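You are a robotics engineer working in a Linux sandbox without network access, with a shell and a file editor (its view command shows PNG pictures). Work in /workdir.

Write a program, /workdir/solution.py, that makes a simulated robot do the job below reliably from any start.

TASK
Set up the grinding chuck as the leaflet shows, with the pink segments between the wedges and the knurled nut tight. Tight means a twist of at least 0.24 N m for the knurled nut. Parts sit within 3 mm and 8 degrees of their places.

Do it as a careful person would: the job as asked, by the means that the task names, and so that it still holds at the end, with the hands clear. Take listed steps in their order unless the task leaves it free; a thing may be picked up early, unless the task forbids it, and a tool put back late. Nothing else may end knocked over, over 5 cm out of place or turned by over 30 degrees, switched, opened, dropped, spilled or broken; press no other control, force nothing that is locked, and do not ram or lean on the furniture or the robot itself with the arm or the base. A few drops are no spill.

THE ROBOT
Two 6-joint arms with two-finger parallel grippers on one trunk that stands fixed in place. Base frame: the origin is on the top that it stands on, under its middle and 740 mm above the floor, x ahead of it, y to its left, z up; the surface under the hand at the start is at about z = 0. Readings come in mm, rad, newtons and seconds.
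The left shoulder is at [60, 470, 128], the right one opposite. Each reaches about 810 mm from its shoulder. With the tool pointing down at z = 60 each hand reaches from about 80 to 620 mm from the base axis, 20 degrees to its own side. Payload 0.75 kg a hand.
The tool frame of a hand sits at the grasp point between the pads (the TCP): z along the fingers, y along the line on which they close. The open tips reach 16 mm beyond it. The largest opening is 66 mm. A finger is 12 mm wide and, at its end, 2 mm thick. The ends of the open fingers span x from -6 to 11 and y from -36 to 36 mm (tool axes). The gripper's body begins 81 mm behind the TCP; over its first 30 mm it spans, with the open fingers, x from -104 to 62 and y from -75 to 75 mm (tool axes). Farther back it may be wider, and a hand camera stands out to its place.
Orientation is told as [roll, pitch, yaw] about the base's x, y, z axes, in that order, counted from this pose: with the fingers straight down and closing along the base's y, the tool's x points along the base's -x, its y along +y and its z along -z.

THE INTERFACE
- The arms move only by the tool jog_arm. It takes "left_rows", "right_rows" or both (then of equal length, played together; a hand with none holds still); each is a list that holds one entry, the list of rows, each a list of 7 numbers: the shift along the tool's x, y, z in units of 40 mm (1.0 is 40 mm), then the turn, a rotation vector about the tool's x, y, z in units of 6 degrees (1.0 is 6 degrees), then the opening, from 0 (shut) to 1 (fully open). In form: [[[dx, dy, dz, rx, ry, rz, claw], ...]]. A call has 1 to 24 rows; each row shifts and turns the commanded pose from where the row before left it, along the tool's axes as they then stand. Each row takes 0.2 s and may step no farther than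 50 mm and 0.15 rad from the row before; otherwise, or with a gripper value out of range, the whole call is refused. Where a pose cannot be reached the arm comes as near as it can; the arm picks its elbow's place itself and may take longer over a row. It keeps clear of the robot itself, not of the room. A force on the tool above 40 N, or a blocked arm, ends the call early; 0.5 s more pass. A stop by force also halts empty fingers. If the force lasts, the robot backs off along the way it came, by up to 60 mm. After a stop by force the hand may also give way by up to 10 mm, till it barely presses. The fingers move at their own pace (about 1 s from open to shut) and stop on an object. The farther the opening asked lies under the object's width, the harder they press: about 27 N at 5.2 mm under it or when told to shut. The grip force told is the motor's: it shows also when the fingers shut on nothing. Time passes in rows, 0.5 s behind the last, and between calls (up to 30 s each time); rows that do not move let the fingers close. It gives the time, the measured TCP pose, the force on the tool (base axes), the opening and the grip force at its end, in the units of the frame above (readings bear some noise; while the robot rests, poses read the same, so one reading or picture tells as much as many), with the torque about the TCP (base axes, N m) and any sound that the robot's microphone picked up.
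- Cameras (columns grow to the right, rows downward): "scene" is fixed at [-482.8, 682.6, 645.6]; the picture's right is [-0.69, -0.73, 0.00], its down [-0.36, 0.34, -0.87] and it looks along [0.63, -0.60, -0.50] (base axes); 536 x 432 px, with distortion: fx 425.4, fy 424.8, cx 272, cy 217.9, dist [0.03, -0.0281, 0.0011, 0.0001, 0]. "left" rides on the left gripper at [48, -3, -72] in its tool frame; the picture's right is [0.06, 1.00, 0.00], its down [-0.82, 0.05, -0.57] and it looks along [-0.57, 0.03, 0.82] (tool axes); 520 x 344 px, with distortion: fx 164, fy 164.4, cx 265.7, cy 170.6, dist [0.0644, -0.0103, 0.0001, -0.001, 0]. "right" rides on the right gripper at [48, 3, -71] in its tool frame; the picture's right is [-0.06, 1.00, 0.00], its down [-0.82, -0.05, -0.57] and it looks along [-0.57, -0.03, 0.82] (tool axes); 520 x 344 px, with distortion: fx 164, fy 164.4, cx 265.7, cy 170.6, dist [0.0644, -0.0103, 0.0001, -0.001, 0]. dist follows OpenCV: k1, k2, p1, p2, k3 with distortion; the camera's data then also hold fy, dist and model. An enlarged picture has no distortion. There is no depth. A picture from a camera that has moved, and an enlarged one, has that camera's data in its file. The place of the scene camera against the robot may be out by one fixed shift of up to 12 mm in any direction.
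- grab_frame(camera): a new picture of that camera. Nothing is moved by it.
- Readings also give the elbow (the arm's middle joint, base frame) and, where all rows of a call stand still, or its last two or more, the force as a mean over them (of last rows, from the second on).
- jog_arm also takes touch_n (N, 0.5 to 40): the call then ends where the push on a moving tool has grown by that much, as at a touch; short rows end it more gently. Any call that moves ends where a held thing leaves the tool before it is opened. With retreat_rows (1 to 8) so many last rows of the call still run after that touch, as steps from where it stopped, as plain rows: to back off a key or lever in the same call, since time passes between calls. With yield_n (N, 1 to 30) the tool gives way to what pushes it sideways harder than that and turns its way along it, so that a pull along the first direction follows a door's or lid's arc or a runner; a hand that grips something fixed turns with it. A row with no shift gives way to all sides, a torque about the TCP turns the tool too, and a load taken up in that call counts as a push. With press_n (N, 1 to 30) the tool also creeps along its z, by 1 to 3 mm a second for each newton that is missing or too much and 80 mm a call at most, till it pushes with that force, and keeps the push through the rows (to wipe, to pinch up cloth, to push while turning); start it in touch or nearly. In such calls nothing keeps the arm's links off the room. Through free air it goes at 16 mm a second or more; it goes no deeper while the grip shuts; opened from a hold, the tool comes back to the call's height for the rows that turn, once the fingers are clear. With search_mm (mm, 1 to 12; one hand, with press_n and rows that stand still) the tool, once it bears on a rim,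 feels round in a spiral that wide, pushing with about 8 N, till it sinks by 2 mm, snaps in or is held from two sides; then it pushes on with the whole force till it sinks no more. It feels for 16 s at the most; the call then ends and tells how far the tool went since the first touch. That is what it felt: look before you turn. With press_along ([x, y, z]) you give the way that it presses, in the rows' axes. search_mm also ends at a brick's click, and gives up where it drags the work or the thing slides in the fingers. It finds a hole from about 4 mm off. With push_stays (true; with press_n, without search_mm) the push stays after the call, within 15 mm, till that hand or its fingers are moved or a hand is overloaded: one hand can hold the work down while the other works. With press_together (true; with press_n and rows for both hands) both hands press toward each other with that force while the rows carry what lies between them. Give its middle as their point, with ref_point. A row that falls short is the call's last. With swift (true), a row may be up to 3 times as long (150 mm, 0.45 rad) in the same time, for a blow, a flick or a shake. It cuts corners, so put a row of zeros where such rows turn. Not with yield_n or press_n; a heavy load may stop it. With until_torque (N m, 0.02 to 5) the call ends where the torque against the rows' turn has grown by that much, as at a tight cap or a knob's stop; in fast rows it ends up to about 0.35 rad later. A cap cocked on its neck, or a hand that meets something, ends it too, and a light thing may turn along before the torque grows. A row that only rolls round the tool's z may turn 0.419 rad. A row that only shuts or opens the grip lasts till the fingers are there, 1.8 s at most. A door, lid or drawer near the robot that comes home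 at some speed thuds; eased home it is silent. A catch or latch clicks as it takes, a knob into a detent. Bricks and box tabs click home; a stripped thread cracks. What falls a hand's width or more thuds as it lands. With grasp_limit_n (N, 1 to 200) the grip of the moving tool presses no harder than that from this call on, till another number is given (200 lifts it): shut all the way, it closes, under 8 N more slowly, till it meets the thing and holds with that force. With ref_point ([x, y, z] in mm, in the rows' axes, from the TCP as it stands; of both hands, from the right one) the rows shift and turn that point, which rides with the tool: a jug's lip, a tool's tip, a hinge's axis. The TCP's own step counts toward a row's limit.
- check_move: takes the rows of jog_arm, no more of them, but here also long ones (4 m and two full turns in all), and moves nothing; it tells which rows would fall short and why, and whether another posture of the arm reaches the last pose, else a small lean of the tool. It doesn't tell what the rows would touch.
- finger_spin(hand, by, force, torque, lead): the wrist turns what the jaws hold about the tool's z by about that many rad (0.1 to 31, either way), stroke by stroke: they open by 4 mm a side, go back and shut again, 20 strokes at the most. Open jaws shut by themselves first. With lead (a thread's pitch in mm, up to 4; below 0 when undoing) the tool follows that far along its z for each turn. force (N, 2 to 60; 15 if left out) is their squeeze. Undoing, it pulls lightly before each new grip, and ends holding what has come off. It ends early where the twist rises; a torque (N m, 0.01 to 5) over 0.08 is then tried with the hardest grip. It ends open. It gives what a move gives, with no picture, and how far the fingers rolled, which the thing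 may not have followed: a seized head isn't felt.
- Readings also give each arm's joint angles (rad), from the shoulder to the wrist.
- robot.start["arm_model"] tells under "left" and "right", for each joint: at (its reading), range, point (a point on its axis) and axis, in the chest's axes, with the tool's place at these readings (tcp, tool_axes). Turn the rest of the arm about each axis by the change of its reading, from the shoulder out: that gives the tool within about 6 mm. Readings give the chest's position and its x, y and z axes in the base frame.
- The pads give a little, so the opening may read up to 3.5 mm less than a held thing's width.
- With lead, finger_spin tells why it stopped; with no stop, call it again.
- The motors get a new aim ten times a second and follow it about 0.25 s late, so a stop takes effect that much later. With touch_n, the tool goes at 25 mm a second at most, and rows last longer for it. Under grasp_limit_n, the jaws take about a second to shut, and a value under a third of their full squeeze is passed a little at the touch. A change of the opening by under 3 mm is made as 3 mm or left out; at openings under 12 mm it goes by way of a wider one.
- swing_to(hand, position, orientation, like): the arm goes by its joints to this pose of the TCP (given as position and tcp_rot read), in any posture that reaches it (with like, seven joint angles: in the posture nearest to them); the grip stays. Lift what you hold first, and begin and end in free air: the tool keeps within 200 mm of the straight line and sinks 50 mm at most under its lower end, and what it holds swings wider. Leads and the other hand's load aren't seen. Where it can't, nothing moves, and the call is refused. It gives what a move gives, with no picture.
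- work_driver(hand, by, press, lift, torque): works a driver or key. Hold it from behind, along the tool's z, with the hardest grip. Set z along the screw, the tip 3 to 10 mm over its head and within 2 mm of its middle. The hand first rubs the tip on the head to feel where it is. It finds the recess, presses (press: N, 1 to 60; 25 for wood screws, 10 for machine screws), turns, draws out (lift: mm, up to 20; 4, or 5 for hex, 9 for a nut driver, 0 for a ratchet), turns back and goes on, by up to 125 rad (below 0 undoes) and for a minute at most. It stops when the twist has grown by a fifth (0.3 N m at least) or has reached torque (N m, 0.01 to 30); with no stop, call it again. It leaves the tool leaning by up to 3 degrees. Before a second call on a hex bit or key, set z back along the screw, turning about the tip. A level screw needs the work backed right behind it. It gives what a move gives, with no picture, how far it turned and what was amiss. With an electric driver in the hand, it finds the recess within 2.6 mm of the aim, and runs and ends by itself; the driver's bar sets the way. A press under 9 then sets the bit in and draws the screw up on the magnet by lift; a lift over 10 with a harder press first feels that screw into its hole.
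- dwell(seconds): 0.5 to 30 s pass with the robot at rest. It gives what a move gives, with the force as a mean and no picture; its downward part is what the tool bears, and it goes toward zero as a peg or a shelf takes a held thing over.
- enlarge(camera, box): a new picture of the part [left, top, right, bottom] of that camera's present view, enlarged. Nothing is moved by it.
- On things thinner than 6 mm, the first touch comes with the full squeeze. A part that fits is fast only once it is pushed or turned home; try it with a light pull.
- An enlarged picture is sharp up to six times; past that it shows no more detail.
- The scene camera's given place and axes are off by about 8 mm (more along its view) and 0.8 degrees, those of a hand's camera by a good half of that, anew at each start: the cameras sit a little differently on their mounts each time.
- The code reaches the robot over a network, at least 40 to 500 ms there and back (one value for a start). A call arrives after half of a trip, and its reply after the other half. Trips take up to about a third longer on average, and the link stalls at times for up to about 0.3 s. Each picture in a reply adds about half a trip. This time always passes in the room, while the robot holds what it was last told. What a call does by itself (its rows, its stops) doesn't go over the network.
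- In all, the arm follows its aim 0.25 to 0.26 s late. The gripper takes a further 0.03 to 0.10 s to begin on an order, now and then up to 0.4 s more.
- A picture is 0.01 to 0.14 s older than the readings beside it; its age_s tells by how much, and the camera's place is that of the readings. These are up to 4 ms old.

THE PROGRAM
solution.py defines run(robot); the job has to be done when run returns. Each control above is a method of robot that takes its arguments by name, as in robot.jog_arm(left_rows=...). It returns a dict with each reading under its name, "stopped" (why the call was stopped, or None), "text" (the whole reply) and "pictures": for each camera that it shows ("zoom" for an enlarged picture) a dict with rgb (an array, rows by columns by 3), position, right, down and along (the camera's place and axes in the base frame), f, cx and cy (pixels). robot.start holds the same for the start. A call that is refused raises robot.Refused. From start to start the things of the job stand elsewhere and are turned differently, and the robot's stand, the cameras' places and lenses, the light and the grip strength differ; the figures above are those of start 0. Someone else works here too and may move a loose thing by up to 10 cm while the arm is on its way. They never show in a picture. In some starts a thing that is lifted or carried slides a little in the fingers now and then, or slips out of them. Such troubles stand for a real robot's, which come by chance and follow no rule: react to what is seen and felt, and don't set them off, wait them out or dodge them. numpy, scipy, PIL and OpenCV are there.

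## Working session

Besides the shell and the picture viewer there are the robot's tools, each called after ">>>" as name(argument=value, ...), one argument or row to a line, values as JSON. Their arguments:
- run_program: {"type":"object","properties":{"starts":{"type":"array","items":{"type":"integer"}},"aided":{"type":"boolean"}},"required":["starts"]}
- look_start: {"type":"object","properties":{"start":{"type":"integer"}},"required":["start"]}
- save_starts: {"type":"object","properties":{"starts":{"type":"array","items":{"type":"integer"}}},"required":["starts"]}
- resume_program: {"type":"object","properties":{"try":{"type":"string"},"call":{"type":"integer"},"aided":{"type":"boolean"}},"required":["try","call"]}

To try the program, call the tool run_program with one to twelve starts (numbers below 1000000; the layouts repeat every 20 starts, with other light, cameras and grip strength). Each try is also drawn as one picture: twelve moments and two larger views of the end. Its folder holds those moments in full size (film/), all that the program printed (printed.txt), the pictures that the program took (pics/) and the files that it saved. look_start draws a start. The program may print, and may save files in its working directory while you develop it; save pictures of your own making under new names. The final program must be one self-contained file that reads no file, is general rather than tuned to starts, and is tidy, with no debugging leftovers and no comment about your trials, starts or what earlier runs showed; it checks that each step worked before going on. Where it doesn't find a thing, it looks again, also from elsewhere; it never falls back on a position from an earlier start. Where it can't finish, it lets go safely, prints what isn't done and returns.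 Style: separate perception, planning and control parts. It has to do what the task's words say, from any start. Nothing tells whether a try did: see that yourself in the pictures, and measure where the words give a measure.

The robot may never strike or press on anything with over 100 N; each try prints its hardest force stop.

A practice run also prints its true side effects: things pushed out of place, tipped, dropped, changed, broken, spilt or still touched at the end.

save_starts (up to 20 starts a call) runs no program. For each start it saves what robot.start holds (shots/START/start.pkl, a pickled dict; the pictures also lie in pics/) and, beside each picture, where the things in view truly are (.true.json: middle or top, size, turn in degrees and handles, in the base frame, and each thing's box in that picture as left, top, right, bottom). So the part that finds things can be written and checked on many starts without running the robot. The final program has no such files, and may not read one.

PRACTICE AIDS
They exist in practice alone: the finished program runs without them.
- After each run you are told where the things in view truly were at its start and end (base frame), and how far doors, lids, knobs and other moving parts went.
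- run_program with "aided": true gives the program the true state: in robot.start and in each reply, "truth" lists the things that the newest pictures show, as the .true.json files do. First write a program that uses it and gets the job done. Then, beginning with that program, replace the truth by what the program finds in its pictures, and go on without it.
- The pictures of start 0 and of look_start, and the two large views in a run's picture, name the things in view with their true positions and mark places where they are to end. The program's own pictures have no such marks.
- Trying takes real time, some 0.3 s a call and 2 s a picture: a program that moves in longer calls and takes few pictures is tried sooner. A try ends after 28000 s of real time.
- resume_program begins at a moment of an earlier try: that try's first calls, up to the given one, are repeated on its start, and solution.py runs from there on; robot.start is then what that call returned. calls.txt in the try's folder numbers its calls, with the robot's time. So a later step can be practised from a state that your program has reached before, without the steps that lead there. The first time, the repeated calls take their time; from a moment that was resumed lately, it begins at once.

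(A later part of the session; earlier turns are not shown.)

```bash
cd /workdir; cat src/a_geometry.py src/b_models.py src/c_fit.py
```

```text
"""Set up the grinding chuck: six wedges, six segments, star clamp, washer and knurled nut.

Lengths are in mm and poses are 4x4 matrices in the base frame unless a name says otherwise.
The arms read their pose badly, so each one is first calibrated against the chuck with its own
camera. Every grasp and insertion is then aimed from a close picture and checked afterwards.
"""
import contextlib
import itertools
import re

import cv2
import numpy as np
from scipy.ndimage import gaussian_filter1d
from scipy.spatial import ConvexHull
from scipy.spatial.transform import Rotation


class Trouble(Exception):
    """A step did not work out as planned."""


class Blocked(Trouble):
    """The robot does not let an arm get to a pose."""


# ------------------------------------------------------------------------------------ geometry

FINGERS_DOWN = np.diag([-1.0, 1.0, -1.0])
UP = np.array([0.0, 0.0, 1.0])
NO_TRIANGLES = np.zeros((0, 3, 3))


def pose(position=(0, 0, 0), rotation=np.eye(3)):
    T = np.eye(4)
    T[:3, :3], T[:3, 3] = rotation, position
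    return T


def turn(vector):
    return cv2.Rodrigues(np.asarray(vector, float))[0]


def twist(d):
    return pose(d[:3], turn(d[3:]))


def untwist(T):
    return np.r_[T[:3, 3], Rotation.from_matrix(T[:3, :3]).as_rotvec()]


def inv(T):
    return pose(-T[:3, :3].T @ T[:3, 3], T[:3, :3].T)


def apply(T, points):
    return points @ T[:3, :3].T + T[:3, 3]


def unit(v):
    return v / np.maximum(np.linalg.norm(v, axis=-1, keepdims=True), 1e-9)


def squared(matrix):
    u, _, vt = np.linalg.svd(matrix)
    return u @ vt


def yawed(degrees, position=(0, 0, 0)):
    return pose(position, turn(UP * np.radians(degrees)))


def pitched(degrees):
    return pose(rotation=turn([0, np.radians(degrees), 0]))


def raised(T, height):
    return pose(UP * height) @ T


def hand_down(position, yaw, pitch=0.0):
    return yawed(yaw, position) @ pose(rotation=FINGERS_DOWN) @ pitched(pitch)


def yaw_of(T):
    return np.degrees(np.arctan2(T[1, 0], T[0, 0]))


def lean_of(hand):
    return np.degrees(np.arccos(np.clip(-hand[2, 2], -1, 1)))


def angle_between(A, B):
    return np.degrees(np.arccos(np.clip(((A[:3, :3] * B[:3, :3]).sum() - 1) / 2, -1, 1)))


def apart(A, B):
    return np.linalg.norm(A[:2, 3] - B[:2, 3])


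# -------------------------------------------------------------------------------------- models
# A loft is a stack of equally long rings of points; neighbouring rings span a band of faces.

def level(outline, z):
    return np.c_[outline, np.full(len(outline), z)]


def lathe(profile, sides=32, centre=(0, 0)):
    angles = np.arange(sides) * 2 * np.pi / sides
    circle = np.c_[np.cos(angles), np.sin(angles)]
    return np.array([level(circle * r + centre, z) for r, z in profile])


def capped(*rings):
    return np.array([rings[0] * 0 + rings[0].mean(0), *rings, rings[-1] * 0 + rings[-1].mean(0)])


def column(radius, height, centre=(0, 0)):
    return capped(*lathe([(radius, 0), (radius, height)], 20, centre))


def prism(outline, height, chamfer=0.0):
    if not chamfer:
        return capped(level(outline, 0), level(outline, height))
    along = unit(np.roll(outline, -1, 0) - outline)
    inward = np.c_[-along[:, 1], along[:, 0]]
    before = np.roll(inward, 1, 0)
    inner = outline + chamfer * (inward + before) / (1 + (inward * before).sum(1))[:, None]
    return capped(level(inner, 0), level(outline, chamfer), level(outline, height - chamfer), level(inner, height))


def rectangle(x0, x1, y0, y1):
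    return np.array([[x0, y0], [x1, y0], [x1, y1], [x0, y1]], float)


def sector(inner_half, outer_half, sag, facets):
    y = np.linspace(-outer_half, outer_half, facets + 1)
    return np.vstack([[-10.5, -inner_half], np.c_[10 - sag * (y / outer_half) ** 2, y], [-10.5, inner_half]])


def collar(radius, height, bore):
    return lathe([(bore, height / 2), (bore, 1), (bore + 1, 0), (radius - 0.6, 0), (radius, 0.6),
                  (radius, height - 0.6), (radius - 0.6, height), (bore + 1, height), (bore, height - 1),
                  (bore, height / 2)])


class Outline:
    """Points strung along lines, to be matched with edges in pictures."""

    def __init__(self, starts, ends, step):
        length = np.linalg.norm(ends - starts, axis=1)
        count = np.maximum(1, np.round(length / step)).astype(int)
        self.line = np.repeat(np.arange(len(count)), count)
        share = np.concatenate([(np.arange(c) + 0.5) / c for c in count])[:, None]
        self.points = starts[self.line] * (1 - share) + ends[self.line] * share
        self.tangent = unit(ends - starts)[self.line]
        self.weight = np.minimum(1, length / count / step)[self.line]
        self.triangles = NO_TRIANGLES

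    def facing(self, eye):
        return np.arange(len(self.points))


class Solid(Outline):
    """Lofts whose creases and silhouettes show as edges; decals add edges but hide nothing."""

    def __init__(self, lofts, step, decals=()):
        triangles, edges = [], []
        for index, loft in enumerate([*lofts, *decals]):
            after = np.roll(loft, -1, 1)
            normal = unit(np.cross(after[1:] - loft[:-1], loft[1:] - after[:-1]))
            if index < len(lofts):
                triangles += [np.stack(corners, 2).reshape(-1, 3, 3) for corners in
                              ((loft[:-1], after[:-1], after[1:]), (loft[:-1], after[1:], loft[1:]))]
            edges += [np.stack(edge, 2).reshape(-1, 4, 3) for edge in
                      ((loft[1:-1], after[1:-1], normal[:-1], normal[1:]),
                       (loft[:-1], loft[1:], normal, np.roll(normal, 1, 1)))]
        edges = np.vstack(edges)
        bend = (edges[:, 2] * edges[:, 3]).sum(1)
        real = (np.linalg.norm(edges[:, 1] - edges[:, 0], axis=1) > 0.2) & (bend < 0.9999)
        super().__init__(edges[real, 0], edges[real, 1], step)
        self.normals, self.sharp = edges[real, 2:][self.line], bend[real][self.line] < 0.85
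        triangles = np.vstack(triangles)
        area = np.linalg.norm(np.cross(*(triangles[:, 1:] - triangles[:, :1]).swapaxes(0, 1)), axis=1)
        self.triangles = triangles[area > 1e-6]
        self.corners = np.unique(self.triangles.reshape(-1, 3).round(3), axis=0)

    def facing(self, eye):
        a, b = (((eye - self.points)[:, None] * self.normals).sum(2) > 0).T
        return np.flatnonzero((a ^ b) | (a & self.sharp))


class Group(Solid):
    """Several (solid, pose) pairs as one shape."""

    def __init__(self, members):
        for name in ("points", "triangles"):
            setattr(self, name, np.concatenate([apply(T, getattr(solid, name)) for solid, T in members]))
        for name in ("tangent", "normals"):
            setattr(self, name, np.concatenate([getattr(solid, name) @ T[:3, :3].T for solid, T in members]))
        for name in ("weight", "sharp"):
            setattr(self, name, np.concatenate([getattr(solid, name) for solid, _ in members]))


def pin_lofts():
    return [lathe([(3.05, 13), (3.05, 26.3), (2.15, 28), (0, 28)], 16, apply(yawed(a), np.array([60, 0, 0]))[:2])
            for a in range(30, 360, 60)]


def chuck_solid():
    body = lathe([(0, 0), (78, 0), (78, 22.4), (77.4, 23), (72, 23), (70.5, 21.5), (70.5, 13), (48.5, 13),
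                  (48.5, 21.5), (47, 23), (0, 23)], 48)
    return Solid([body, lathe([(4.9, 23), (4.9, 65.4), (4.05, 67.3), (0, 67.3)], 16), *pin_lofts()], 2.5)


def star_solid():
    root = np.arcsin(8.05 / 32)
    web = np.linspace(root, np.pi / 3 - root, 5)
    arm = level(np.vstack([[[62, -8.05], [66, -4.05], [66, 4.05], [62, 8.05]], 32 * np.c_[np.cos(web), np.sin(web)]]), 0)
    plate = np.vstack([apply(yawed(a), arm)[:, :2] for a in range(0, 360, 60)])
    hub = lathe([(16, 4), (15, 4), (15, 15.4), (14.4, 16), (6.5, 16), (5.5, 15), (5.5, 4)])
    return Solid([prism(plate, 4), hub], 2.0)


def wedge_solid():
    mouth = [(5.55, 22), (4.55, 22), (3.33, 20.8), (3.33, 20.7)]
    return Solid([prism(sector(10.85, 15, 1.62, 6), 22, 1.2)], 1.0,
                 [lathe(mouth, 20), lathe([(r, 22 - z) for r, z in mouth[::-1]], 20)])


def finger_outline(gap):
    """Silhouette of both fingertips in the hand's frame."""
    tip = np.array([[-9.44, 2.2, -5.15], [-1.65, 0, 16.85], [8.45, 0, 16.85], [8.45, 1.58, 16.85], [12.76, 11.68, -5.15]])
    both = [(tip + [0, gap / 2, 0]) * [1, side, 1] for side in (1, -1)]
    return Outline(np.vstack([t[:-1] for t in both]), np.vstack([t[1:] for t in both]), 0.7)


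def finger_triangles(gap):
    """A hull round the fingers and their rail, in the hand's frame: what they hide from the camera."""
    lofts = [capped(level(rectangle(-30, 22, -80, 80), -100), level(rectangle(-30, 22, -80, 80), -60))]
    for side in (1, -1):
        for base, end in (((-30, 25, -0.5, 38), (-3.5, 9.5, -0.5, 3, 17.7)), ((-22, 37, 2, 33), (-22, 31, 2, 31, -37))):
            rings = [level((rectangle(*box[:4]) + [0, gap / 2])[::side] * [1, side], z) for box, z in ((base, -62), (end, end[4]))]
            lofts.append(capped(*rings))
    return Solid(lofts, 100).triangles


def resting(solid, down):
    """The pose of a part that lies at the origin with this direction of its own downward."""
    rotation = Rotation.align_vectors([-UP], [down])[0].as_matrix()
    corners = solid.corners @ rotation.T
    middle = rotation @ (UP * solid.corners[:, 2].max() / 2)
    return pose([-middle[0], -middle[1], -corners[:, 2].min()], rotation)


class Kind:
    """A sort of part, standing on its own z = 0.

    repeat is the turn in degrees after which it looks the same, seats are its places in the chuck's
    frame, and entry is how far above its seat it first comes between its guides.
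    """

    def __init__(self, name, solid, colour, repeat, seats, entry, other_faces=()):
        self.name, self.solid, self.colour, self.repeat = name, solid, colour, repeat
        self.seats, self.entry = seats, entry
        self.height = solid.corners[:, 2].max()
        self.radius = np.linalg.norm(solid.corners[:, :2], axis=1).max()
        self.middle = UP * self.height / 2
        self.flip = pose(2 * self.middle, np.diag([1.0, -1, -1]))
        self.lying = [resting(solid, face) for face in other_faces]
        self.standing = [yawed(a) for a in range(0, max(repeat, 1), 15)]
        self.fallen = [yawed(a) @ rest for rest in self.lying for a in range(0, 360, 15)]


# Colours are offsets from the table's wood in a picture's two chroma tones.
COLOURS = {"wood": (0, 0), "grey": (-0.39, 0.05), "pink": (-0.05, 0.27), "red": (0.53, 0.51), "brass": (0.9, -0.42)}
CHUCK = chuck_solid()
PINS = Solid(pin_lofts(), 1.0)
WEDGE = Kind("steel wedge", wedge_solid(), "grey", 360, [yawed(a) @ pose([60, 0, 13.7]) for a in range(30, 360, 60)], 14.5,
             [(-1, 0, 0), (1, 0, 0), (-0.215, 0.977, 0)])
SEGMENT = Kind("pink segment", Solid([prism(sector(15.15, 20.5, 3.05, 8), 64, 1.8)], 1.5), "pink", 360,
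               [yawed(a) @ pose([60, 0, 13.6]) for a in range(0, 360, 60)], 22, [(-1, 0, 0), (1, 0, 0), (-0.293, 0.956, 0)])
STAR = Kind("star clamp", star_solid(), "red", 60, [yawed(30, UP * 35.7)], 42)
WASHER = Kind("thick washer", Solid([collar(12, 8, 5.54)], 1.0), "grey", 0, [pose(UP * 51.6)], 16)
NUT = Kind("knurled nut", Solid([collar(16, 15, 5.33)], 1.0), "brass", 0, [pose(UP * 59.4)], 8.3)
KINDS = (WEDGE, SEGMENT, STAR, WASHER, NUT)
TIP = 16.85

# The edge of the table behind the robot; the robot's own post and the feet of its arms, as the room that they take.
TABLE_EDGE = -48
FEET = [(60, 470), (60, -470)]
ROBOT_LOFTS = [capped(*lathe([(20, 80), (20, 500)], 12) + np.array([4, -154])[:, None, None] * [1, 0, 0]),
               column(50, 54), column(32, 92), *(column(r, h, foot) for foot in FEET for r, h in ((108, 90), (49, 144)))]
ROBOT_FACES = Solid(ROBOT_LOFTS, 100).triangles

# The leaflet is a folded card; its frame lies in the middle of its front edge, x pointing away from the reader.
LEAFLET_SECTION = np.array([[0, 0], [193, 0], [134, 265.0]])
LEAFLET_HALF = 210
LEAFLET = Solid([capped(*(np.insert(LEAFLET_SECTION, 1, y, axis=1) for y in (LEAFLET_HALF, -LEAFLET_HALF)))], 6)


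# ------------------------------------------------------------------- perception: model fitting

class Picture:
    """One enlarged, and so undistorted, picture."""

    def __init__(self, data):
        self.rgb = data["rgb"]
        self.f = np.array([data["f"], data.get("fy", data["f"])], float)
        self.centre = np.array([data["cx"], data["cy"]]) - 0.5
        self.size = np.array(self.rgb.shape[1::-1])
        r, g, b = np.moveaxis(np.log(self.rgb.astype(np.float32) + 20), 2, 0)
        self.tones = np.dstack([(r + g + b) / 3, 1.2 * (r - b), 0.7 * (r + b - 2 * g)])

    def project(self, points):
        return points[..., :2] / np.maximum(points[..., 2:], 1.0) * self.f + self.centre

    def holds(self, pixels, border):
        return ((pixels > border) & (pixels < self.size - 1 - border)).all(-1)

    def sample(self, pixels, image=None):
        pixels = pixels.astype(np.float32)
        return cv2.remap(self.tones if image is None else image, pixels[..., 0], pixels[..., 1], cv2.INTER_LINEAR,
                         borderMode=cv2.BORDER_REPLICATE)

    def silhouette(self, triangles):
        """Mask of what these triangles, given in the camera's frame, cover."""
        mask = np.zeros(self.size[::-1], np.uint8)
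        for corners in self.project(triangles[(triangles[..., 2] > 5).all(1)]):
            cv2.fillConvexPoly(mask, np.round(corners * 8).astype(np.int32), 1, shift=3)
        return mask

    def edges_across(self, pixels, along, reach, blur):
        """Offsets and strengths of the five best edges found square to each piece of line."""
        across = np.c_[-along[:, 1], along[:, 0]]
        half = int(np.ceil(reach + 2 * blur + 1))
        steps = np.arange(-half, half + 1.0)
        grid = pixels[:, None] + steps[:, None] * across[:, None]
        profile = sum(self.sample(grid + k * max(1, 0.8 * blur) * along[:, None]) for k in range(-2, 3)) / 5
        slope = np.linalg.norm(gaussian_filter1d(profile, blur, axis=1, order=1, mode="nearest"), axis=2)
        slope *= 2.5 * np.sqrt(blur * blur + 0.6) * self.holds(grid, 1)
        a, b, c = slope[:, :-2], slope[:, 1:-1], slope[:, 2:]
        peaks = np.where((b > a) & (b >= c) & (a > 0) & (c > 0) & (np.abs(steps[1:-1]) <= reach), b, 0)
        best = np.argsort(-peaks, 1)[:, :5]
        a, b, c, peaks = (np.take_along_axis(x, best, 1) for x in (a, b, c, peaks))
        return across, steps[1:-1][best] + (peaks > 0) * 0.5 * (a - c) / np.minimum(a - 2 * b + c, -1e-9), peaks


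class Shot:
    """The pictures that a hand's camera took from one place, sharpest first."""

    def __init__(self, pictures, joints, gap, calibration):
        self.pictures = sorted(pictures, key=lambda p: -p.f[0])
        self.joints, self.gap, self.calibration = joints, gap, calibration
        self.fingers = finger_triangles(gap)
        self.update()

    def update(self):
        self.hand = self.calibration.hand(self.joints)
        self.camera = self.hand @ self.calibration.mount

    def on_plane(self, picture, pixel, height):
        """The point of the level plane at this height that a pixel shows."""
        ray = self.camera[:3, :3] @ np.r_[(pixel - picture.centre) / picture.f, 1]
        return self.camera[:3, 3] + ray * (height - self.camera[2, 3]) / min(ray[2], -0.05)

    def sees(self, points):
        """Which of these points of the room lie in a picture and not behind the fingers."""
        local = apply(inv(self.camera), points)
        inside = np.any([p.holds(p.project(local), 3) for p in self.pictures], 0) & (local[:, 2] > 10)
        inside[inside] = ~hidden(local[inside], apply(inv(self.calibration.mount), self.fingers))
        return inside


def hidden(points, triangles, slack=2.0):
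    """Which points lie behind a triangle; all in the camera's frame."""
    if not len(triangles) or not len(points):
        return np.zeros(len(points), bool)
    a, b, c = triangles.swapaxes(0, 1)
    dual = np.stack([np.cross(b, c), np.cross(c, a), np.cross(a, b)])
    volume = (dual[0] * a).sum(1)
    front = volume < -1e-6
    dual = (dual[:, front] / volume[front, None]).astype(np.float32)
    nearer = (points * (1 - slack / np.linalg.norm(points, axis=1))[:, None]).astype(np.float32)
    u, v, w = (nearer @ d.T for d in dual)
    return ((u >= 0) & (v >= 0) & (w >= 0) & (u + v + w > 1)).any(1)


def visible_points(shot, shape, T, blockers):
    to_camera = inv(shot.camera)
    chosen = shape.facing((inv(T) @ shot.camera)[:3, 3])
    if not len(shape.triangles):
        return chosen
    chosen = chosen[shot.sees(apply(T, shape.points[chosen]))]
    triangles = apply(to_camera, np.vstack([apply(T, shape.triangles), blockers]))
    return chosen[~hidden(apply(to_camera @ T, shape.points[chosen]), triangles)]


class Match:
    """The edges in one picture that may belong to some points of a shape; scale is their doubt in rad."""

    def __init__(self, shot, picture, shape, chosen, T, scale):
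        self.picture, self.to_camera, self.points = picture, inv(shot.camera), shape.points[chosen]
        local = apply(self.to_camera @ T, self.points)
        pixels = picture.project(local)
        along = picture.project(apply(self.to_camera @ T, self.points + 0.1 * shape.tangent[chosen])) - pixels
        self.sigma = max(0.7, scale * picture.f[0])
        self.across, offsets, strength = picture.edges_across(
            pixels, unit(along), max(3, 3.5 * scale * picture.f[0]), max(0.8, 0.35 * scale * picture.f[0]))
        self.places = (pixels * self.across).sum(1)[:, None] + offsets
        self.trust = strength ** 2 / (strength ** 2 + 0.06 ** 2) * np.sqrt(strength / (strength + 0.1))
        foreshortening = np.linalg.norm(along, axis=1) * local[:, 2] / (0.1 * picture.f[0])
        self.weight = shape.weight[chosen] * np.minimum(1, 1.3 * foreshortening)

    def equations(self, T):
        """Normal equations for a small move of the shape in its own frame, and how well it agrees now."""
        T = self.to_camera @ T
        local = apply(T, self.points)
        misses = self.places - (self.picture.project(local) * self.across).sum(1)[:, None]
        belief = self.trust * np.exp(-0.5 * (misses / self.sigma) ** 2)
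        total = belief.sum(1)
        miss = (belief * misses).sum(1) / (total + 1e-12)
        slope = self.across * self.picture.f / local[:, 2:]
        shift = np.c_[slope, -(slope * local[:, :2]).sum(1) / local[:, 2]] @ T[:3, :3]
        J = np.c_[shift, np.cross(self.points, shift)]
        weighted = J * (total / (total + 0.15) * self.weight / (2 * self.sigma) ** 2)[:, None]
        return weighted.T @ J, weighted.T @ miss, belief.max(1) @ self.weight


class Fit:
    """A shape's pose, the share of its edges that were found, their number, and the pose's information."""

    def __init__(self, T, score=0.0, support=0.0, information=None):
        self.pose, self.score, self.support, self.information = T, score, support, information


def doubt(x, y, z, roll, pitch, yaw):
    """Information matrix for standard deviations in mm and degrees along a shape's own axes."""
    return np.diag(1 / np.r_[x, y, z, np.radians([roll, pitch, yaw])] ** 2)


def table_doubt(T, sideways, height, lean, yaw):
    """The same for standard deviations along and about the room's axes, of a shape at T."""
    axes = np.kron(np.eye(2), T[:3, :3])
    return axes.T @ doubt(sideways, sideways, height, lean, lean, yaw) @ axes


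def fit(shots, shape, T, prior, scales, blockers=NO_TRIANGLES, anchor=None):
    """Pull a shape onto the edges in the shots, coarse to fine (scales in mrad), tied to anchor by prior."""
    anchor = T if anchor is None else anchor
    result = Fit(T)
    for scale in scales:
        matches = []
        for shot in shots:
            chosen = visible_points(shot, shape, T, blockers)
            for picture in shot.pictures:
                inside = picture.holds(picture.project(apply(inv(shot.camera) @ T, shape.points[chosen])), 4)
                if inside.any():
                    matches.append(Match(shot, picture, shape, chosen[inside], T, scale / 1000))
                chosen = chosen[~inside]
        if not matches:
            return Fit(T)
        for _ in range(5):
            H, b, agreement = (sum(terms) for terms in zip(*(m.equations(T) for m in matches)))
            T = T @ twist(1.3 * np.linalg.solve(H + prior, b + prior @ untwist(inv(T) @ anchor)))
        support = sum(m.weight.sum() for m in matches)
        result = Fit(T, agreement / support, support, H)
    return result


def best_fit(shots, shape, guesses, prior, coarse, fine, blockers=NO_TRIANGLES, anchor=None, keep=2):
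    """Fit all guesses coarsely, the most promising ones finely, and give the best."""
    rough = [(fit(shots, shape, T, prior, coarse, blockers, anchor), T if anchor is None else anchor) for T in guesses]
    rough.sort(key=lambda pair: -pair[0].score)
    return max((fit(shots, shape, f.pose, prior, fine, blockers, a) for f, a in rough[:keep]), key=lambda f: f.score)


def refit(shot, shape, T, prior, blockers, others, clear=0.7):
    """Fit a shape that is probably still near T; a pose farther off, or near one of the others, must agree clearly better."""
    best = fit([shot], shape, T, prior, (5, 3, 2), blockers)
    rival = fit([shot], shape, T, prior, (20, 10, 5, 2), blockers)
    best = rival if rival.score > best.score + 0.02 else best
    if best.score < clear:
        rival = best_fit([shot], shape, others, prior, (20, 10), (5, 2), blockers)
    return rival if rival.score > best.score + 0.1 else best
```

```bash
cd /workdir; cat src/d_find.py src/e_kin.py
```

```text
# ---------------------------------------------------------------------- perception: finding things

def fit_fingers(shot):
    """Where the fingertips are seen to be; the camera may sit a centimetre off its stated place."""
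    guesses = [shot.camera @ pose([x, 0, z]) @ inv(shot.calibration.mount) for x in (0, -3, 3) for z in (0, -8, 8)]
    return best_fit([shot], finger_outline(shot.gap), guesses, doubt(6, 6, 6, 0.7, 0.7, 0.9), (30, 15, 8), (5, 3, 2, 1),
                    anchor=shot.hand)


def wood_colour(shots):
    """The commonest chroma in these shots."""
    chroma = np.vstack([p.tones[::6, ::6, 1:].reshape(-1, 2) for shot in shots for p in shot.pictures])
    warm = chroma[chroma[:, 0] > np.percentile(chroma[:, 0], 35)]
    return np.median(warm, 0)


def colour_shares(picture, wood):
    """For each colour, how much each pixel has of it, from 0 to 1."""
    chroma = cv2.GaussianBlur(picture.tones[..., 1:], (0, 0), 1.0)
    near = np.linalg.norm(chroma - wood, axis=2) < 0.12
    chroma = chroma - (np.median(chroma[near], 0) if near.mean() > 0.05 else wood)
    cost = np.array([((chroma - np.float32(offset)) ** 2).sum(2) for offset in COLOURS.values()]) / 0.03
    belief = np.exp(cost.min(0) - cost)
    return dict(zip(COLOURS, belief / belief.sum(0)))


class TopView:
    """Some measure of the pictures, laid out on a level plane and seen from above."""

    ORIGIN, STEP, SIZE = np.array([-100, -500]), 3, (230, 334)

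    def __init__(self, shots, height, measure):
        cells = np.stack(np.meshgrid(*(np.arange(n) * self.STEP + o for n, o in zip(self.SIZE, self.ORIGIN)), [height]), -1)[:, :, 0]
        total, count = np.zeros(self.SIZE[::-1]), np.zeros(self.SIZE[::-1])
        for shot in shots:
            local = apply(inv(shot.camera), cells)
            for picture in shot.pictures:
                pixels = picture.project(local)
                inside = picture.holds(pixels, 0) & (local[..., 2] > 10)
                total += inside * picture.sample(pixels, measure(shot, picture).astype(np.float32))
                count += inside
        self.values, self.known = total / np.maximum(count, 1), (count > 0) * 1.0
        self.y, self.x = np.mgrid[-85:86, -85:86] * self.STEP

    def contrast(self, inside, outside, enough):
        """For each place, the mean under one mask of (x, y) less that under another, discounted where less than enough of them is seen."""
        shares, means = [], []
        for mask in (inside, outside):
            share, total = (cv2.filter2D(image, -1, mask / mask.sum(), borderType=cv2.BORDER_CONSTANT)
                            for image in (self.known, self.values))
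            shares.append(share)
            means.append(total / (share + 1e-3))
        return (means[0] - means[1]) * np.minimum(1, np.minimum(*shares) / enough)

    def peak(self, merit):
        return np.r_[self.ORIGIN + self.STEP * np.array(np.unravel_index(merit.argmax(), merit.shape)[::-1]), 0]

    def strike_out(self, merit, centre, radius):
        cv2.circle(merit, [int(v) for v in (centre[:2] - self.ORIGIN) / self.STEP], int(radius / self.STEP), -1, -1)


def fit_chuck_roughly(shot, guess):
    """The chuck's place, but not its turn, from a shot that is not yet calibrated."""
    loose = doubt(15, 15, 10, 2, 2, 1)
    found = fit([shot], CHUCK, guess, loose, (20, 12, 6, 3, 2))
    if found.score < 0.62:
        shifted = [guess @ pose(s) for s in ((0, 0, 0), (15, 0, 0), (-15, 0, 0), (0, 15, 0), (0, -15, 0))]
        found = max(found, best_fit([shot], CHUCK, shifted, loose, (40, 25), (15, 8, 4, 2)), key=lambda f: f.score)
    return found


def turn_to_pins(shots, chuck):
    """The chuck's pose turned so that its pins are where the shots show them."""
    guesses = [chuck @ yawed(a) for a in range(-30, 30, 3)]
    return best_fit(shots, PINS, guesses, doubt(0.1, 0.1, 0.1, 0.02, 0.02, 2), (5,), (4, 2)).pose


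def find_chuck(shots):
    """Try the places that look most like a dark disc, apart from the robot; None if none is the chuck."""
    view = TopView(shots, 23, lambda _, p: p.tones[..., 0] < np.percentile(p.tones[..., 0], 70) - 0.4)
    distance = np.hypot(view.x, view.y)
    merit = view.contrast(distance < 72, (distance > 86) & (distance < 101), 0.4)
    for centre, radius in [((0, 0), 110)] + [(foot, 170) for foot in FEET]:
        view.strike_out(merit, np.array(centre), radius)
    for _ in range(4):
        guess = pose(view.peak(merit))
        view.strike_out(merit, guess[:3, 3], 45)
        shot = max(shots, key=lambda s: s.sees(apply(guess, CHUCK.points[::10])).sum())
        found = fit_chuck_roughly(shot, guess)
        if found.support > 150 and found.score > 0.42:
            return pose([*found.pose[:2, 3], 0])
    return None


def find_leaflet(shots, woods):
    """The leaflet's pose, from where its long front edge and its corners cover the wood; None if it isn't seen."""
    view = TopView(shots, 0, lambda shot, p: np.clip(3.5 * (0.9 - colour_shares(p, woods[shot.calibration])["wood"]), 0, 1))
    best = (0.4, None)
    for yaw in range(-30, 31, 2):
        x, y = np.tensordot(yawed(-yaw)[:2, :2], [view.x, view.y], 1)
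        beyond = abs(y) - LEAFLET_HALF
        inner = (x > 0) & (x < 15) & (beyond < 0)
        front = view.contrast(inner, (x < 0) & (x > -15) & (beyond < 0), 0.9)
        ends = view.contrast(inner & (beyond > -25), (abs(x) < 15) & (beyond > 0) & (beyond < 25), 0.9)
        merit = (2 * front + ends) / 3
        for foot in FEET:
            view.strike_out(merit, np.array(foot), 220)
        if merit.max() > best[0]:
            best = (merit.max(), yawed(yaw, view.peak(merit)))
    return best[1] if best[1] is None else fit(shots, LEAFLET, best[1], doubt(3, 3, 0.3, 0.1, 0.1, 1), (8, 4, 3)).pose


def in_plain_view(shot, solid, T, blockers):
    """Whether a shot would show a solid at this pose whole, near enough and from above."""
    ray = T[:3, 3] - shot.camera[:3, 3]
    corners = apply(T, solid.corners)
    shown = shot.sees(corners) & ~hidden(apply(inv(shot.camera), corners), apply(inv(shot.camera), blockers))
    return shown.mean() > 0.85 and np.linalg.norm(ray[:2]) < -ray[2]


def outline_guesses(shot, picture, share, kind, seed, rests):
    """Poses in which a part would cover the patch of its colour round a seed pixel, best first, with their merit."""
    to_camera, guesses = inv(shot.camera), []
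    for rest in rests:
        height = apply(rest, kind.middle)[2]
        T = pose(shot.on_plane(picture, seed, height) - UP * height) @ rest
        corners = picture.project(apply(to_camera @ T, kind.solid.corners)) - seed
        half = int(min(np.abs(corners).max(), 200)) + 7
        shape = np.zeros((2 * half + 1,) * 2, np.uint8)
        if kind is STAR:
            for triangle in picture.project(apply(to_camera @ T, kind.solid.triangles)) - seed:
                cv2.fillConvexPoly(shape, np.round(triangle + half).astype(np.int32), 1)
        else:
            cv2.fillConvexPoly(shape, cv2.convexHull(np.round(corners + half).astype(np.int32)), 1)
        band = np.ones((9, 9), np.uint8)
        rim, outside = shape - cv2.erode(shape, band), cv2.dilate(shape, band) - shape
        kernel = 0.5 * shape / shape.sum() + 0.5 * rim / rim.sum() - 0.7 * outside / outside.sum()
        reach = int(0.6 * half)
        patch = cv2.getRectSubPix(share, (2 * (half + reach) + 1,) * 2, seed.tolist())
        _, merit, _, place = cv2.minMaxLoc(cv2.matchTemplate(patch, kernel.astype(np.float32), cv2.TM_CCORR))
        guesses.append((merit, pose(shot.on_plane(picture, seed + place - reach, height) - UP * height) @ rest))
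    return sorted(guesses, key=lambda guess: -guess[0])


def fit_loose_part(shot, kind, guesses, blockers):
    fits = [fit([shot], kind.solid, T, table_doubt(T, 5, 2, 0.5, 8), (12, 7, 4), blockers) for T in guesses]
    fits = sorted(fits, key=lambda f: -f.score)[:2]
    return max((fit([shot], kind.solid, f.pose, table_doubt(f.pose, 2, 1, 0.5, 3), (2.5, 1.5), blockers) for f in fits),
               key=lambda f: f.score)


def find_parts(shot, wood, blockers):
    """The loose parts that a shot shows whole, apart from what the blockers' triangles cover: (kind, fit) pairs."""
    to_camera, found = inv(shot.camera), []
    for picture in shot.pictures:
        pixels_per_mm = picture.f[0] / shot.camera[2, 3]
        covered = picture.silhouette(apply(to_camera, np.vstack([blockers, apply(shot.hand, shot.fingers)])))
        shares = {colour: (share * (1 - covered)).astype(np.float32) for colour, share in colour_shares(picture, wood).items()}
        narrow = depth_in(patch_of(shares["grey"])) < 32 * pixels_per_mm
        # Pink turns white where it is overexposed, so it is searched together with grey.
        for colours in (("grey", "pink"), ("red",), ("brass",)):
            share = sum(shares[colour] for colour in colours)
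            patch = patch_of(share) & ((depth_in(narrow) > 34 * pixels_per_mm) | (shares["grey"] < 0.5))
            while True:
                _, depth, _, seed = cv2.minMaxLoc(depth_in(np.pad(patch, 1))[1:-1, 1:-1])
                if depth < 4.5 * pixels_per_mm:
                    break
                cv2.circle(patch, seed, int(1.5 * depth) + 1, 0, -1)
                near = {colour: cv2.getRectSubPix(shares[colour], (int(3 * depth),) * 2, seed).mean() for colour in colours}
                kinds = [kind for kind in KINDS if near.get(kind.colour, 0) > 0.1
                         and shot.on_plane(picture, seed, 0.6 * kind.height)[0] > TABLE_EDGE]
                kind, result = identify(shot, picture, share, kinds, np.array(seed, float), blockers)
                if kind:
                    patch &= 1 - cv2.dilate(picture.silhouette(apply(to_camera @ result.pose, kind.solid.triangles)), np.ones((7, 7)))
                    if shot.sees(apply(result.pose, kind.solid.corners)).mean() > 0.75:
                        found.append((kind, result))
    return found


def patch_of(share):
    return cv2.morphologyEx((share > 0.5).astype(np.uint8), cv2.MORPH_CLOSE, np.ones((5, 5)))


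def depth_in(mask):
    return cv2.distanceTransform(mask.astype(np.uint8), cv2.DIST_L2, 3)


def identify(shot, picture, share, kinds, seed, blockers):
    """Which of these kinds the patch round a seed pixel is, standing or else fallen, and its fit."""
    best = (0.68, None, None)
    for fallen in (False, True):
        for kind in kinds:
            guesses = outline_guesses(shot, picture, share, kind, seed, kind.fallen if fallen else kind.standing)
            if guesses and guesses[0][0] > 0.32:
                merit = guesses[0][0]
                result = fit_loose_part(shot, kind, [T for m, T in guesses[:5] if m > merit - 0.12], blockers)
                best = max(best, (result.score + 0.5 * merit - 0.06 * fallen, kind, result), key=lambda entry: entry[0])
        if best[0] > 0.88:
            break
    return best[1:]


# ---------------------------------------------------------------- kinematics and calibration

JOINTS = [0, 1, 3, 4, 5, 6]


class Chain:
    """An arm's kinematics as its motors read them."""

    def __init__(self, start, side):
        model, chest = start["arm_model"][side], np.round(start["chest position"])
        self.rest, self.limits = np.array(model["at"])[JOINTS], np.array(model["range"])[JOINTS]
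        self.pivots, self.axes = np.array(model["point"])[JOINTS] + chest, unit(np.array(model["axis"])[JOINTS])
        self.mirror = np.sign(self.axes[0, 2])
        self.tool = pose(model["tcp"] + chest, squared(np.array(model["tool_axes"]).T))

    def links(self, joints):
        R, p, pivots, axes = np.eye(3), np.zeros(3), [], []
        for pivot, axis, angle in zip(self.pivots, self.axes, joints - self.rest):
            pivots.append(R @ pivot + p)
            axes.append(R @ axis)
            R = R @ turn(axis * angle)
            p = pivots[-1] - R @ pivot
        return pose(p, R) @ self.tool, np.array(pivots), np.array(axes)

    def forward(self, joints):
        return self.links(joints)[0]

    def jacobian(self, joints):
        T, pivots, axes = self.links(joints)
        return T, np.vstack([np.cross(axes, T[:3, 3] - pivots).T, axes.T])

    def inverse(self, target, joints):
        """Joint angles for a tool pose, found from a posture near it; None if there are none."""
        for _ in range(40):
            T, J = self.jacobian(joints)
            error = untwist(inv(T) @ target).reshape(2, 3) @ T[:3, :3].T
            step = np.linalg.lstsq(J, error.ravel(), rcond=None)[0]
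            joints = joints + step * min(1, 0.4 / max(np.abs(step).max(), 1e-9))
            if np.abs(step).max() < 1e-5:
                return joints
        return None

    def allows(self, joints, margin=0.08):
        return joints is not None and (joints > self.limits[:, 0] + margin).all() and (joints < self.limits[:, 1] - margin).all()

    def posture(self, target):
        """Elbow-up joint angles for a tool pose, with the wrist roll inside its range."""
        wrist = apply(target, np.array([0, 0, -200.0])) - self.pivots[1]
        upper, fore = (complex(np.hypot(*d[:2]) * np.sign(d[0]), d[2]) for d in np.diff(self.pivots[[1, 2, 4]], axis=0))
        span = complex(np.hypot(*wrist[:2]), wrist[2])
        rise = np.arccos(np.clip((abs(upper) ** 2 + abs(span) ** 2 - abs(fore) ** 2) / (2 * abs(upper * span)), -1, 1))
        elbow = abs(upper) * np.exp(1j * (np.angle(span) + rise))
        lean, bend = self.rest[1:3] + np.angle([upper / elbow, fore / upper * elbow / (span - elbow)])
        guess = np.array([self.mirror * np.arctan2(wrist[1], wrist[0]), lean, bend, 0, np.pi - lean - bend, 0])
        offset = inv(self.forward(guess)) @ target
        guess[5] = self.mirror * np.arctan2(offset[1, 0], offset[0, 0])
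        joints = self.inverse(target, guess)
        if joints is not None:
            joints[5] = (joints[5] + np.pi) % (2 * np.pi) - np.pi
        return joints


class Calibration:
    """Where an arm's hand and camera truly are: a shifted base, joint offsets and a shifted camera."""

    SIGMA = np.r_[[2.0] * 3, 0.015, 0.01, 0.008, 0.045, 0.03, 0.045, [6.0] * 3, [0.012] * 3]

    def __init__(self, chain, nominal_mount):
        self.chain, self.nominal_mount, self.values = chain, nominal_mount, np.zeros(15)
        self.chuck_sights, self.finger_sights = [], []

    @property
    def mount(self):
        return self.nominal_mount @ twist(self.values[9:])

    def hand(self, joints):
        return pose(self.values[:3]) @ self.chain.forward(joints + self.values[3:9])

    def joints(self, hand, near=None):
        target = pose(-self.values[:3]) @ hand
        joints = self.chain.posture(target) if near is None else self.chain.inverse(target, near + self.values[3:9])
        return None if joints is None else joints - self.values[3:9]

    @staticmethod
    def sight(shot, found, floor):
        """A fit as the camera saw it, with a matrix that turns a pose error into standard deviations."""
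        covariance = np.linalg.inv(found.information + doubt(*[50] * 6)) + np.linalg.inv(floor)
        return shot.joints, inv(shot.camera) @ found.pose, np.linalg.cholesky(np.linalg.inv(covariance)).T

    def misses(self, chuck):
        mount = self.mount
        return ([scale @ untwist(inv(self.hand(joints) @ mount @ seen) @ chuck) for joints, seen, scale in self.chuck_sights]
                + [scale @ untwist(inv(mount @ seen)) for _, seen, scale in self.finger_sights])


def adjust(calibrations, chuck):
    """Make the arms' calibrations and the chuck's place on the table agree with all sights; gives that place."""
    def residuals(x):
        rows = []
        for calibration, values in zip(calibrations, x[3:].reshape(len(calibrations), -1)):
            calibration.values = values
            rows += calibration.misses(yawed(x[2], [x[0], x[1], 0]))
        return np.array(rows)

    x = np.concatenate([chuck[:2, 3], [yaw_of(chuck)], *(c.values for c in calibrations)])
    sigma = np.concatenate([[100, 100, 30], *[Calibration.SIGMA] * len(calibrations)])
    for _ in range(4):
        now = residuals(x)
        J = np.array([residuals(x + step) - now for step in np.diag(1e-5 * sigma)]) / 1e-5
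        weights = np.ones((len(now), 1))
        for _ in range(8):
            A = (J * weights).reshape(len(x), -1)
            step = np.linalg.solve(A @ J.reshape(len(x), -1).T + np.eye(len(x)), -A @ now.ravel() - np.r_[0, 0, 0, (x / sigma)[3:]])
            weights = 1 / (1 + ((now + np.tensordot(step, J, 1)) ** 2).sum(1, keepdims=True) / 25)
        x = x + step * sigma
        if np.abs(step).max() < 0.1:
            break
    residuals(x)
    return yawed(x[2], [x[0], x[1], 0])
```

```bash
cd /workdir; cat src/f_plan.py
```

```text
# ------------------------------------------------------------------------------------ planning

ROOMY = 10.0


class Obstacle:
    """The convex hull of some points, grown by a margin."""

    def __init__(self, corners, margin=0.0):
        corners = corners.reshape(-1, 3)
        planes = np.unique(ConvexHull(corners).equations.round(3), axis=0)
        self.normals, self.offsets = planes[:, :3].T, planes[:, 3] - margin
        self.low, self.high = corners.min(0) - margin - 2 * ROOMY, corners.max(0) + margin + 2 * ROOMY


def room(obstacles, balls):
    """The least distance from obstacles to balls (x, y, z, radius), up to ROOMY."""
    least, low, high = ROOMY, balls[:, :3].min(0), balls[:, :3].max(0)
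    for o in obstacles:
        if (low < o.high).all() and (high > o.low).all():
            near = balls[((balls[:, :3] > o.low) & (balls[:, :3] < o.high)).all(1)]
            least = ((near[:, :3] @ o.normals + o.offsets).max(1) - near[:, 3]).min(initial=least)
    return least


def box_balls(box, step, radius):
    sides = [np.linspace(a, b, int((b - a) / step) + 2) for a, b in zip(box[::2], box[1::2])]
    points = np.stack(np.meshgrid(*sides), -1).reshape(-1, 3)
    points = points[((points == box[::2]) | (points == box[1::2])).any(1)]
    return np.c_[points, np.full(len(points), radius)]


def finger_balls():
    rings = [(-1.65 - 0.354 * h, 8.45 + 0.196 * h, 0, 1.6 + 0.46 * h, TIP - h, 0.1 * h) for h in range(0, 60, 4)]
    rings += [(-22, 28, 0, 32, z, 5) for z in range(-45, -85, -8)]
    return np.vstack([box_balls(np.array([*ring[:5], ring[4]]), 8, ring[5]) for ring in rings])


FINGER = np.unique(finger_balls(), axis=0)
PALM = np.vstack([box_balls(np.array(box), 12, 5) for box in (
    (-28, 28, -75, 75, -102, -80), (-104, -28, -25, 25, -142, -100), (28, 62, -10, 12, -90, -66), (-30, 30, -30, 30, -230, -100))])
ROBOT = [Obstacle(loft, 4) for loft in ROBOT_LOFTS]


def hand_balls(gap):
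    finger = FINGER + [0, gap / 2, 0, 0]
    return np.vstack([PALM, finger, finger * [1, -1, 1, 1]])


def moved(T, balls):
    return np.c_[apply(T, balls[:, :3]), balls[:, 3]]


class Part:
    """A part that lies somewhere; seat is the number of its place on the chuck once it is there."""

    def __init__(self, kind, T, seat=None):
        lowest = apply(T, kind.solid.corners)[:, 2].min()
        T = raised(T, -lowest) if lowest < 7 else T
        self.kind, self.pose, self.seat = kind, T, seat
        self.triangles, self.middle = apply(T, kind.solid.triangles), apply(T, kind.middle)
        self.obstacle = Obstacle(apply(T, kind.solid.corners))

    def matches(self, T):
        """Whether the part at another pose would take nearly the same room."""
        corners = apply(T, self.kind.solid.corners)
        return (corners @ self.obstacle.normals + self.obstacle.offsets).max() < 4

    def views(self):
        """Its pose, and that of the same part upside down if it is alike at both ends."""
        return [self.pose] + [self.pose @ self.kind.flip] * (self.kind is not STAR)


class World:
    """What is known to be on the table. setbacks are the (arm, hand pose, extra cost) of moves that failed."""

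    def __init__(self):
        self.chuck, self.leaflet = None, None
        self.parts, self.furniture, self.chuck_body, self.setbacks = [], [], [], []

    def furnish(self, chuck, leaflet):
        """Put chuck and leaflet in their places; what is on the chuck goes along."""
        self.parts = self.loose() + [Part(p.kind, chuck @ p.kind.seats[p.seat], p.seat) for p in self.seated()]
        self.chuck, self.leaflet = chuck, leaflet
        self.chuck_body = [Obstacle(apply(chuck, column(78, 23)))]
        self.furniture = [Obstacle(apply(chuck, column(5, 68))), Obstacle(apply(leaflet, LEAFLET.corners), 8)]

    def loose(self, kind=None):
        return [p for p in self.parts if p.seat is None and kind in (None, p.kind)]

    def seated(self, kind=None):
        return [p for p in self.parts if p.seat is not None and kind in (None, p.kind)]

    def forget(self, part):
        self.parts = [p for p in self.parts if p is not part]

    def free_seats(self, kind):
        return sorted(set(range(len(kind.seats))) - {p.seat for p in self.seated(kind)})

    def next_kind(self):
        """The first kind of which a part is still to be put in; with the star on, those under it are out of reach."""
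        return next((kind for kind in KINDS[2 * bool(self.seated(STAR)):] if self.free_seats(kind)), None)

    def missing(self):
        return [kind for kind in KINDS if len(self.loose(kind)) < len(self.free_seats(kind))]

    def faces_near(self, T, skip=None):
        """The triangles of the parts that may hide what is at a pose."""
        return np.vstack([NO_TRIANGLES] + [p.triangles for p in self.parts if p is not skip and apart(p.pose, T) < 110])

    def known_faces(self):
        return np.vstack([ROBOT_FACES, apply(self.leaflet, LEAFLET.triangles), apply(self.chuck, CHUCK.triangles),
                          *(p.triangles for p in self.parts)])

    def assembly(self, skip=None):
        """The chuck with what is on it, in its own frame."""
        return Group([(CHUCK, pose())] + [(p.kind.solid, inv(self.chuck) @ p.pose) for p in self.seated() if p is not skip])

    def room(self, arm, joints, balls, skip=None, firmness=1):
        """The room round a hand; that to the table and the chuck, whose places are sure, counts firmness times."""
        true, read = moved(arm.calibration.hand(joints), balls), moved(arm.chain.forward(joints), balls)
        firm = min((true[:, 2] - true[:, 3]).min(), room(self.chuck_body + [p.obstacle for p in self.seated() if p is not skip], true))
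        return min(firmness * firm, room(ROBOT, read) + 4,
                   room(ROBOT + self.furniture + [p.obstacle for p in self.loose() if p is not skip], true))

    def setback(self, arm, hand):
        return sum(cost for other, T, cost in self.setbacks
                   if other is arm and np.linalg.norm((T - hand)[:3, 3]) < 4 and angle_between(T, hand) < 5)


class Grasp:
    """A hand pose in a part's frame: the pads touch at contact and close along the y axis of frame, tilted about it."""

    def __init__(self, contact, frame, tilt, width, cost=0.0, pad=3.4):
        self.contact, self.width, self.cost = np.array(contact), width, cost
        self.hand = pose(contact) @ frame @ pitched(tilt) @ pose([-pad, 0, 5 - TIP])


TILTS = (0, *(sign * tilt for tilt in (12, 24, 35, 45, 55, 67, 78, 90, 102, 114) for sign in (1, -1)))


def block_grasps(height, aside, edge, width):
    """By the inner and outer face, in their middle or aside; else by the two outer edges; else by the tapered sides."""
    ways = ((-0.25, 0, 90, 20.5, 0), (-0.3, aside, 90, 20.3, 10), (-0.3, -aside, 90, 20.3, 10),
            (edge, 0, 0, width, 14), (-3, 0, 0, width - 3, 25))
    return [Grasp([x, y, height], hand_down([0, 0, 0], yaw + flip), tilt, across, cost)
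            for x, y, yaw, across, cost in ways for flip in (0, 180) for tilt in TILTS]


def end_grasps(height):
    """By top and bottom, for a block that lies."""
    return [Grasp(UP * height / 2, pitched(90) @ yawed(yaw), tilt, height, 15) for yaw in (90, -90) for tilt in range(0, 360, 15)]


def ring_grasps(height, width, tilts, pad=3.4):
    return [Grasp(UP * height, hand_down([0, 0, 0], yaw), tilt, width, pad=pad) for yaw in range(0, 360, 30) for tilt in tilts]


GRASPS = {WEDGE: block_grasps(17, 6, 8.4, 30) + end_grasps(22), SEGMENT: block_grasps(44, 9, 7, 41),
          STAR: ring_grasps(11.5, 30, TILTS[:5]), WASHER: ring_grasps(7.2, 24, TILTS[:11]), NUT: ring_grasps(8.5, 32, TILTS[:11], pad=0)}
PICK_PLAY, RELEASE_PLAY = 14, 10


def straight_up(arm, joints, height):
    """Joint waypoints from a posture towards that with the hand this much higher, as far as the arm can go."""
    hand, path = arm.calibration.hand(joints), [joints]
    for rise in np.linspace(0, height, int(abs(height) / 25) + 2)[1:]:
        joints = arm.calibration.joints(raised(hand, rise), joints)
        if not arm.chain.allows(joints):
            break
        path.append(joints)
    return path


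def lean_cost(hand):
    return 0.075 * lean_of(hand) + 0.002 * lean_of(hand) ** 2


def awkwardness(world, arm, hand, gap, skip):
    """The cost of coming straight down to a hand pose; infinite where there is no room for it."""
    joints = arm.calibration.joints(hand) if lean_of(hand) < 68 and arm.sign * hand[1, 3] > -140 else None
    if not arm.chain.allows(joints, 0.2):
        return np.inf
    balls = hand_balls(gap)
    least = world.room(arm, joints, balls, skip, 10)
    path = straight_up(arm, joints, 70) if least > 0 else []
    if len(path) < 4:
        return np.inf
    least = min(least, *(world.room(arm, q, balls, skip, 10) for q in path[1:]))
    strain = lean_cost(hand) + 0.5 * joints[5] ** 2 + 0.2 * max(0, -arm.sign * hand[1, 3] - 60)
    return np.inf if least < 0 else 0.3 * (9 - min(9, least)) ** 2 + strain + world.setback(arm, hand)


class Transfer:
    """One arm's job of taking a part, seen as lying at start, to a goal pose; seat is None for a goal on the table."""

    def __init__(self, cost, arm, part, start, grasp, seat, goal):
        self.cost, self.arm, self.part, self.start = cost, arm, part, start
        self.grasp, self.seat, self.goal = grasp, seat, goal


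def cheapest_transfer(world, arms, parts, goals, most_lean=68):
    """The best way to take any of the parts, all of one kind, to any of the (cost, seat, pose) goals; None if there is none.

    The goals differ only in place and yaw.
    """
    best, some_goal = Transfer(np.inf, *[None] * 6), goals[0][2]
    grasps = [(g.cost + lean_cost(some_goal @ g.hand), g) for g in GRASPS[parts[0].kind] if lean_of(some_goal @ g.hand) < most_lean]
    for (bound, grasp), arm in itertools.product(sorted(grasps, key=lambda entry: entry[0]), arms):
        options = [(awkwardness(world, arm, T @ grasp.hand, grasp.width + PICK_PLAY, p) + (arm.sign * T[1, 3] < 0) * 20, p, T)
                   for p in parts for T in p.views() if bound + lean_cost(T @ grasp.hand) < best.cost]
        cost, part, start = min(options, key=lambda option: option[0], default=(np.inf, None, None))
        for total, seat, goal in goals:
            if total + cost + bound < best.cost:
                total += cost + grasp.cost + awkwardness(world, arm, goal @ grasp.hand, grasp.width + RELEASE_PLAY, part)
                if total < best.cost:
                    best = Transfer(total, arm, part, start, grasp, seat, goal)
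    return best if best.arm else None


def seat_goals(world, kind):
    """The free seats; the cramped ones beside the robot's post are to be filled first, while there is a choice of parts."""
    turns = range(0, 360, {0: 90, 60: 60, 360: 360}[kind.repeat])
    seats = [(seat, world.chuck @ kind.seats[seat]) for seat in world.free_seats(kind)]
    seats.sort(key=lambda entry: apart(entry[1], pose()))
    return [(2 * rank, seat, T @ yawed(a)) for rank, (seat, T) in enumerate(seats) for a in turns]


def free_spot(world, near, skip):
    """The roomiest place on the table on the same side of the chuck as a pose."""
    side = 1 if near[1, 3] > world.chuck[1, 3] else -1
    others = [(p.pose, p.kind.radius) for p in world.loose() if p is not skip] + [(world.chuck, 78)]
    spots = [pose([x, side * y, 0]) for x in range(100, 221, 20) for y in range(120, 301, 20)]
    return max(spots, key=lambda T: min(110, *(apart(T, other) - radius for other, radius in others)) - 0.02 * apart(T, near))


def to_seat(world, arms, parts, most_lean):
    return cheapest_transfer(world, arms, parts, seat_goals(world, parts[0].kind), 1 if parts[0].kind is NUT else most_lean)


def to_table(world, arms, part, rest, sequel):
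    """The best way to put a part at a free spot, resting like rest, counting the transfer that sequel plans from there."""
    spot = free_spot(world, part.pose, part)
    there = [Part(part.kind, spot @ yawed(yaw) @ rest) for yaw in range(0, 360 if part.kind.repeat == 360 else 1, 45)]
    goals = [(onward.cost, None, onward.part.pose) for onward in map(sequel, there) if onward]
    return cheapest_transfer(world, arms, [part], goals) if goals else None


def stand_up(world, arms, part):
    return to_table(world, arms, part, pose(), lambda there: to_seat(world, arms, [there], 15))


def lay_out(world, arms, part):
    """Move a part that cannot be stood up from where it lies to where it can."""
    rests = sorted(part.kind.lying, key=lambda rest: -max(rest[2, :3] @ T[2, :3] for T in part.views()))
    return next(filter(None, (to_table(world, arms, part, rest, lambda there: stand_up(world, arms, there)) for rest in rests)), None)


def set_down_pose(world, arm, kind, grasp, near):
    """A pose on the table, upright if possible, in which a part that is held with this grasp can be left."""
    spot = free_spot(world, near, None)
    rests = [pose()] + [rest @ flip for rest in kind.lying for flip in (pose(), kind.flip)]
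    return min((spot @ yawed(yaw) @ rest for rest in rests for yaw in range(0, 360, 45)),
               key=lambda T: awkwardness(world, arm, T @ grasp.hand, grasp.width + RELEASE_PLAY, None) - 30 * T[2, 2])


def plan_transfer(world, arms, kind):
    """Take a part straight to a seat if that can be done well; else first into the open; else clear a neighbour away."""
    parts = [p for p in world.loose(kind) if apart(pose(p.middle), world.chuck) < 85] or world.loose(kind)
    direct = to_seat(world, arms, parts, 40)
    if direct and direct.cost < 30:
        return direct
    staged = next(filter(None, (stand_up(world, arms, part) for part in parts)), None)
    if direct or staged:
        return direct if direct and (not staged or direct.cost < staged.cost + 5) else staged
    neighbours = [p for p in world.loose() if p not in parts and any(apart(p.pose, q.pose) < 75 + p.kind.radius for q in parts)]
    for part in parts + sorted(neighbours, key=lambda p: min(apart(p.pose, q.pose) for q in parts)):
        transfer = part in neighbours and stand_up(world, arms, part) or lay_out(world, arms, part)
        if transfer:
            return transfer
    raise Trouble(f"there is no room to grasp the {kind.name}")


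def plan_route(world, arm, goal, load=None):
    """Joint waypoints to a hand pose: straight up, across and straight down, no higher than needed."""
    end = arm.calibration.joints(goal)
    if not arm.chain.allows(end):
        raise Blocked(f"the {arm.side} arm cannot reach its target")
    bare = hand_balls(arm.gap)
    balls = bare if load is None else np.vstack([bare, np.c_[load, np.full(len(load), 2)]])

    def least_room(path):
        return min(world.room(arm, q, balls) for a, b in zip(path, path[1:])
                   for q in np.linspace(a, b, int(np.abs((b - a) * [500, 500, 400, 250, 250, 110]).sum() / 20) + 2))

    best, at_ends = (-np.inf, None), min(world.room(arm, q, bare) for q in (arm.joints, end))
    for rise, by_hub in itertools.product((0, 20, 45, 75, 120, -50, -100), (False, True)):
        height = max(max(arm.hand[2, 3], goal[2, 3]) + rise, min(arm.hand[2, 3], goal[2, 3]))
        up, down = (straight_up(arm, q, max(0, height - T[2, 3])) for q, T in ((arm.joints, arm.hand), (end, goal)))
        hub = arm.calibration.joints(hand_down([170, arm.sign * 190, min(height, 260)], 0))
        via = [np.r_[hub[:5], leg[-1][5]] for leg in (up, down)] * by_hub
        legs = [world.room(arm, q, bare) + 5 for q in up[1:] + down[1:]]
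        least = min([least_room([up[-1], *via, down[-1]]), *legs])
        if least > best[0] + 1:
            best = (least, up[1:] + via + down[::-1])
        if best[0] > 8:
            break
    if best[0] < min(0, at_ends) - 3:
        raise Blocked(f"there is no free way for the {arm.side} arm")
    return best[1]
```

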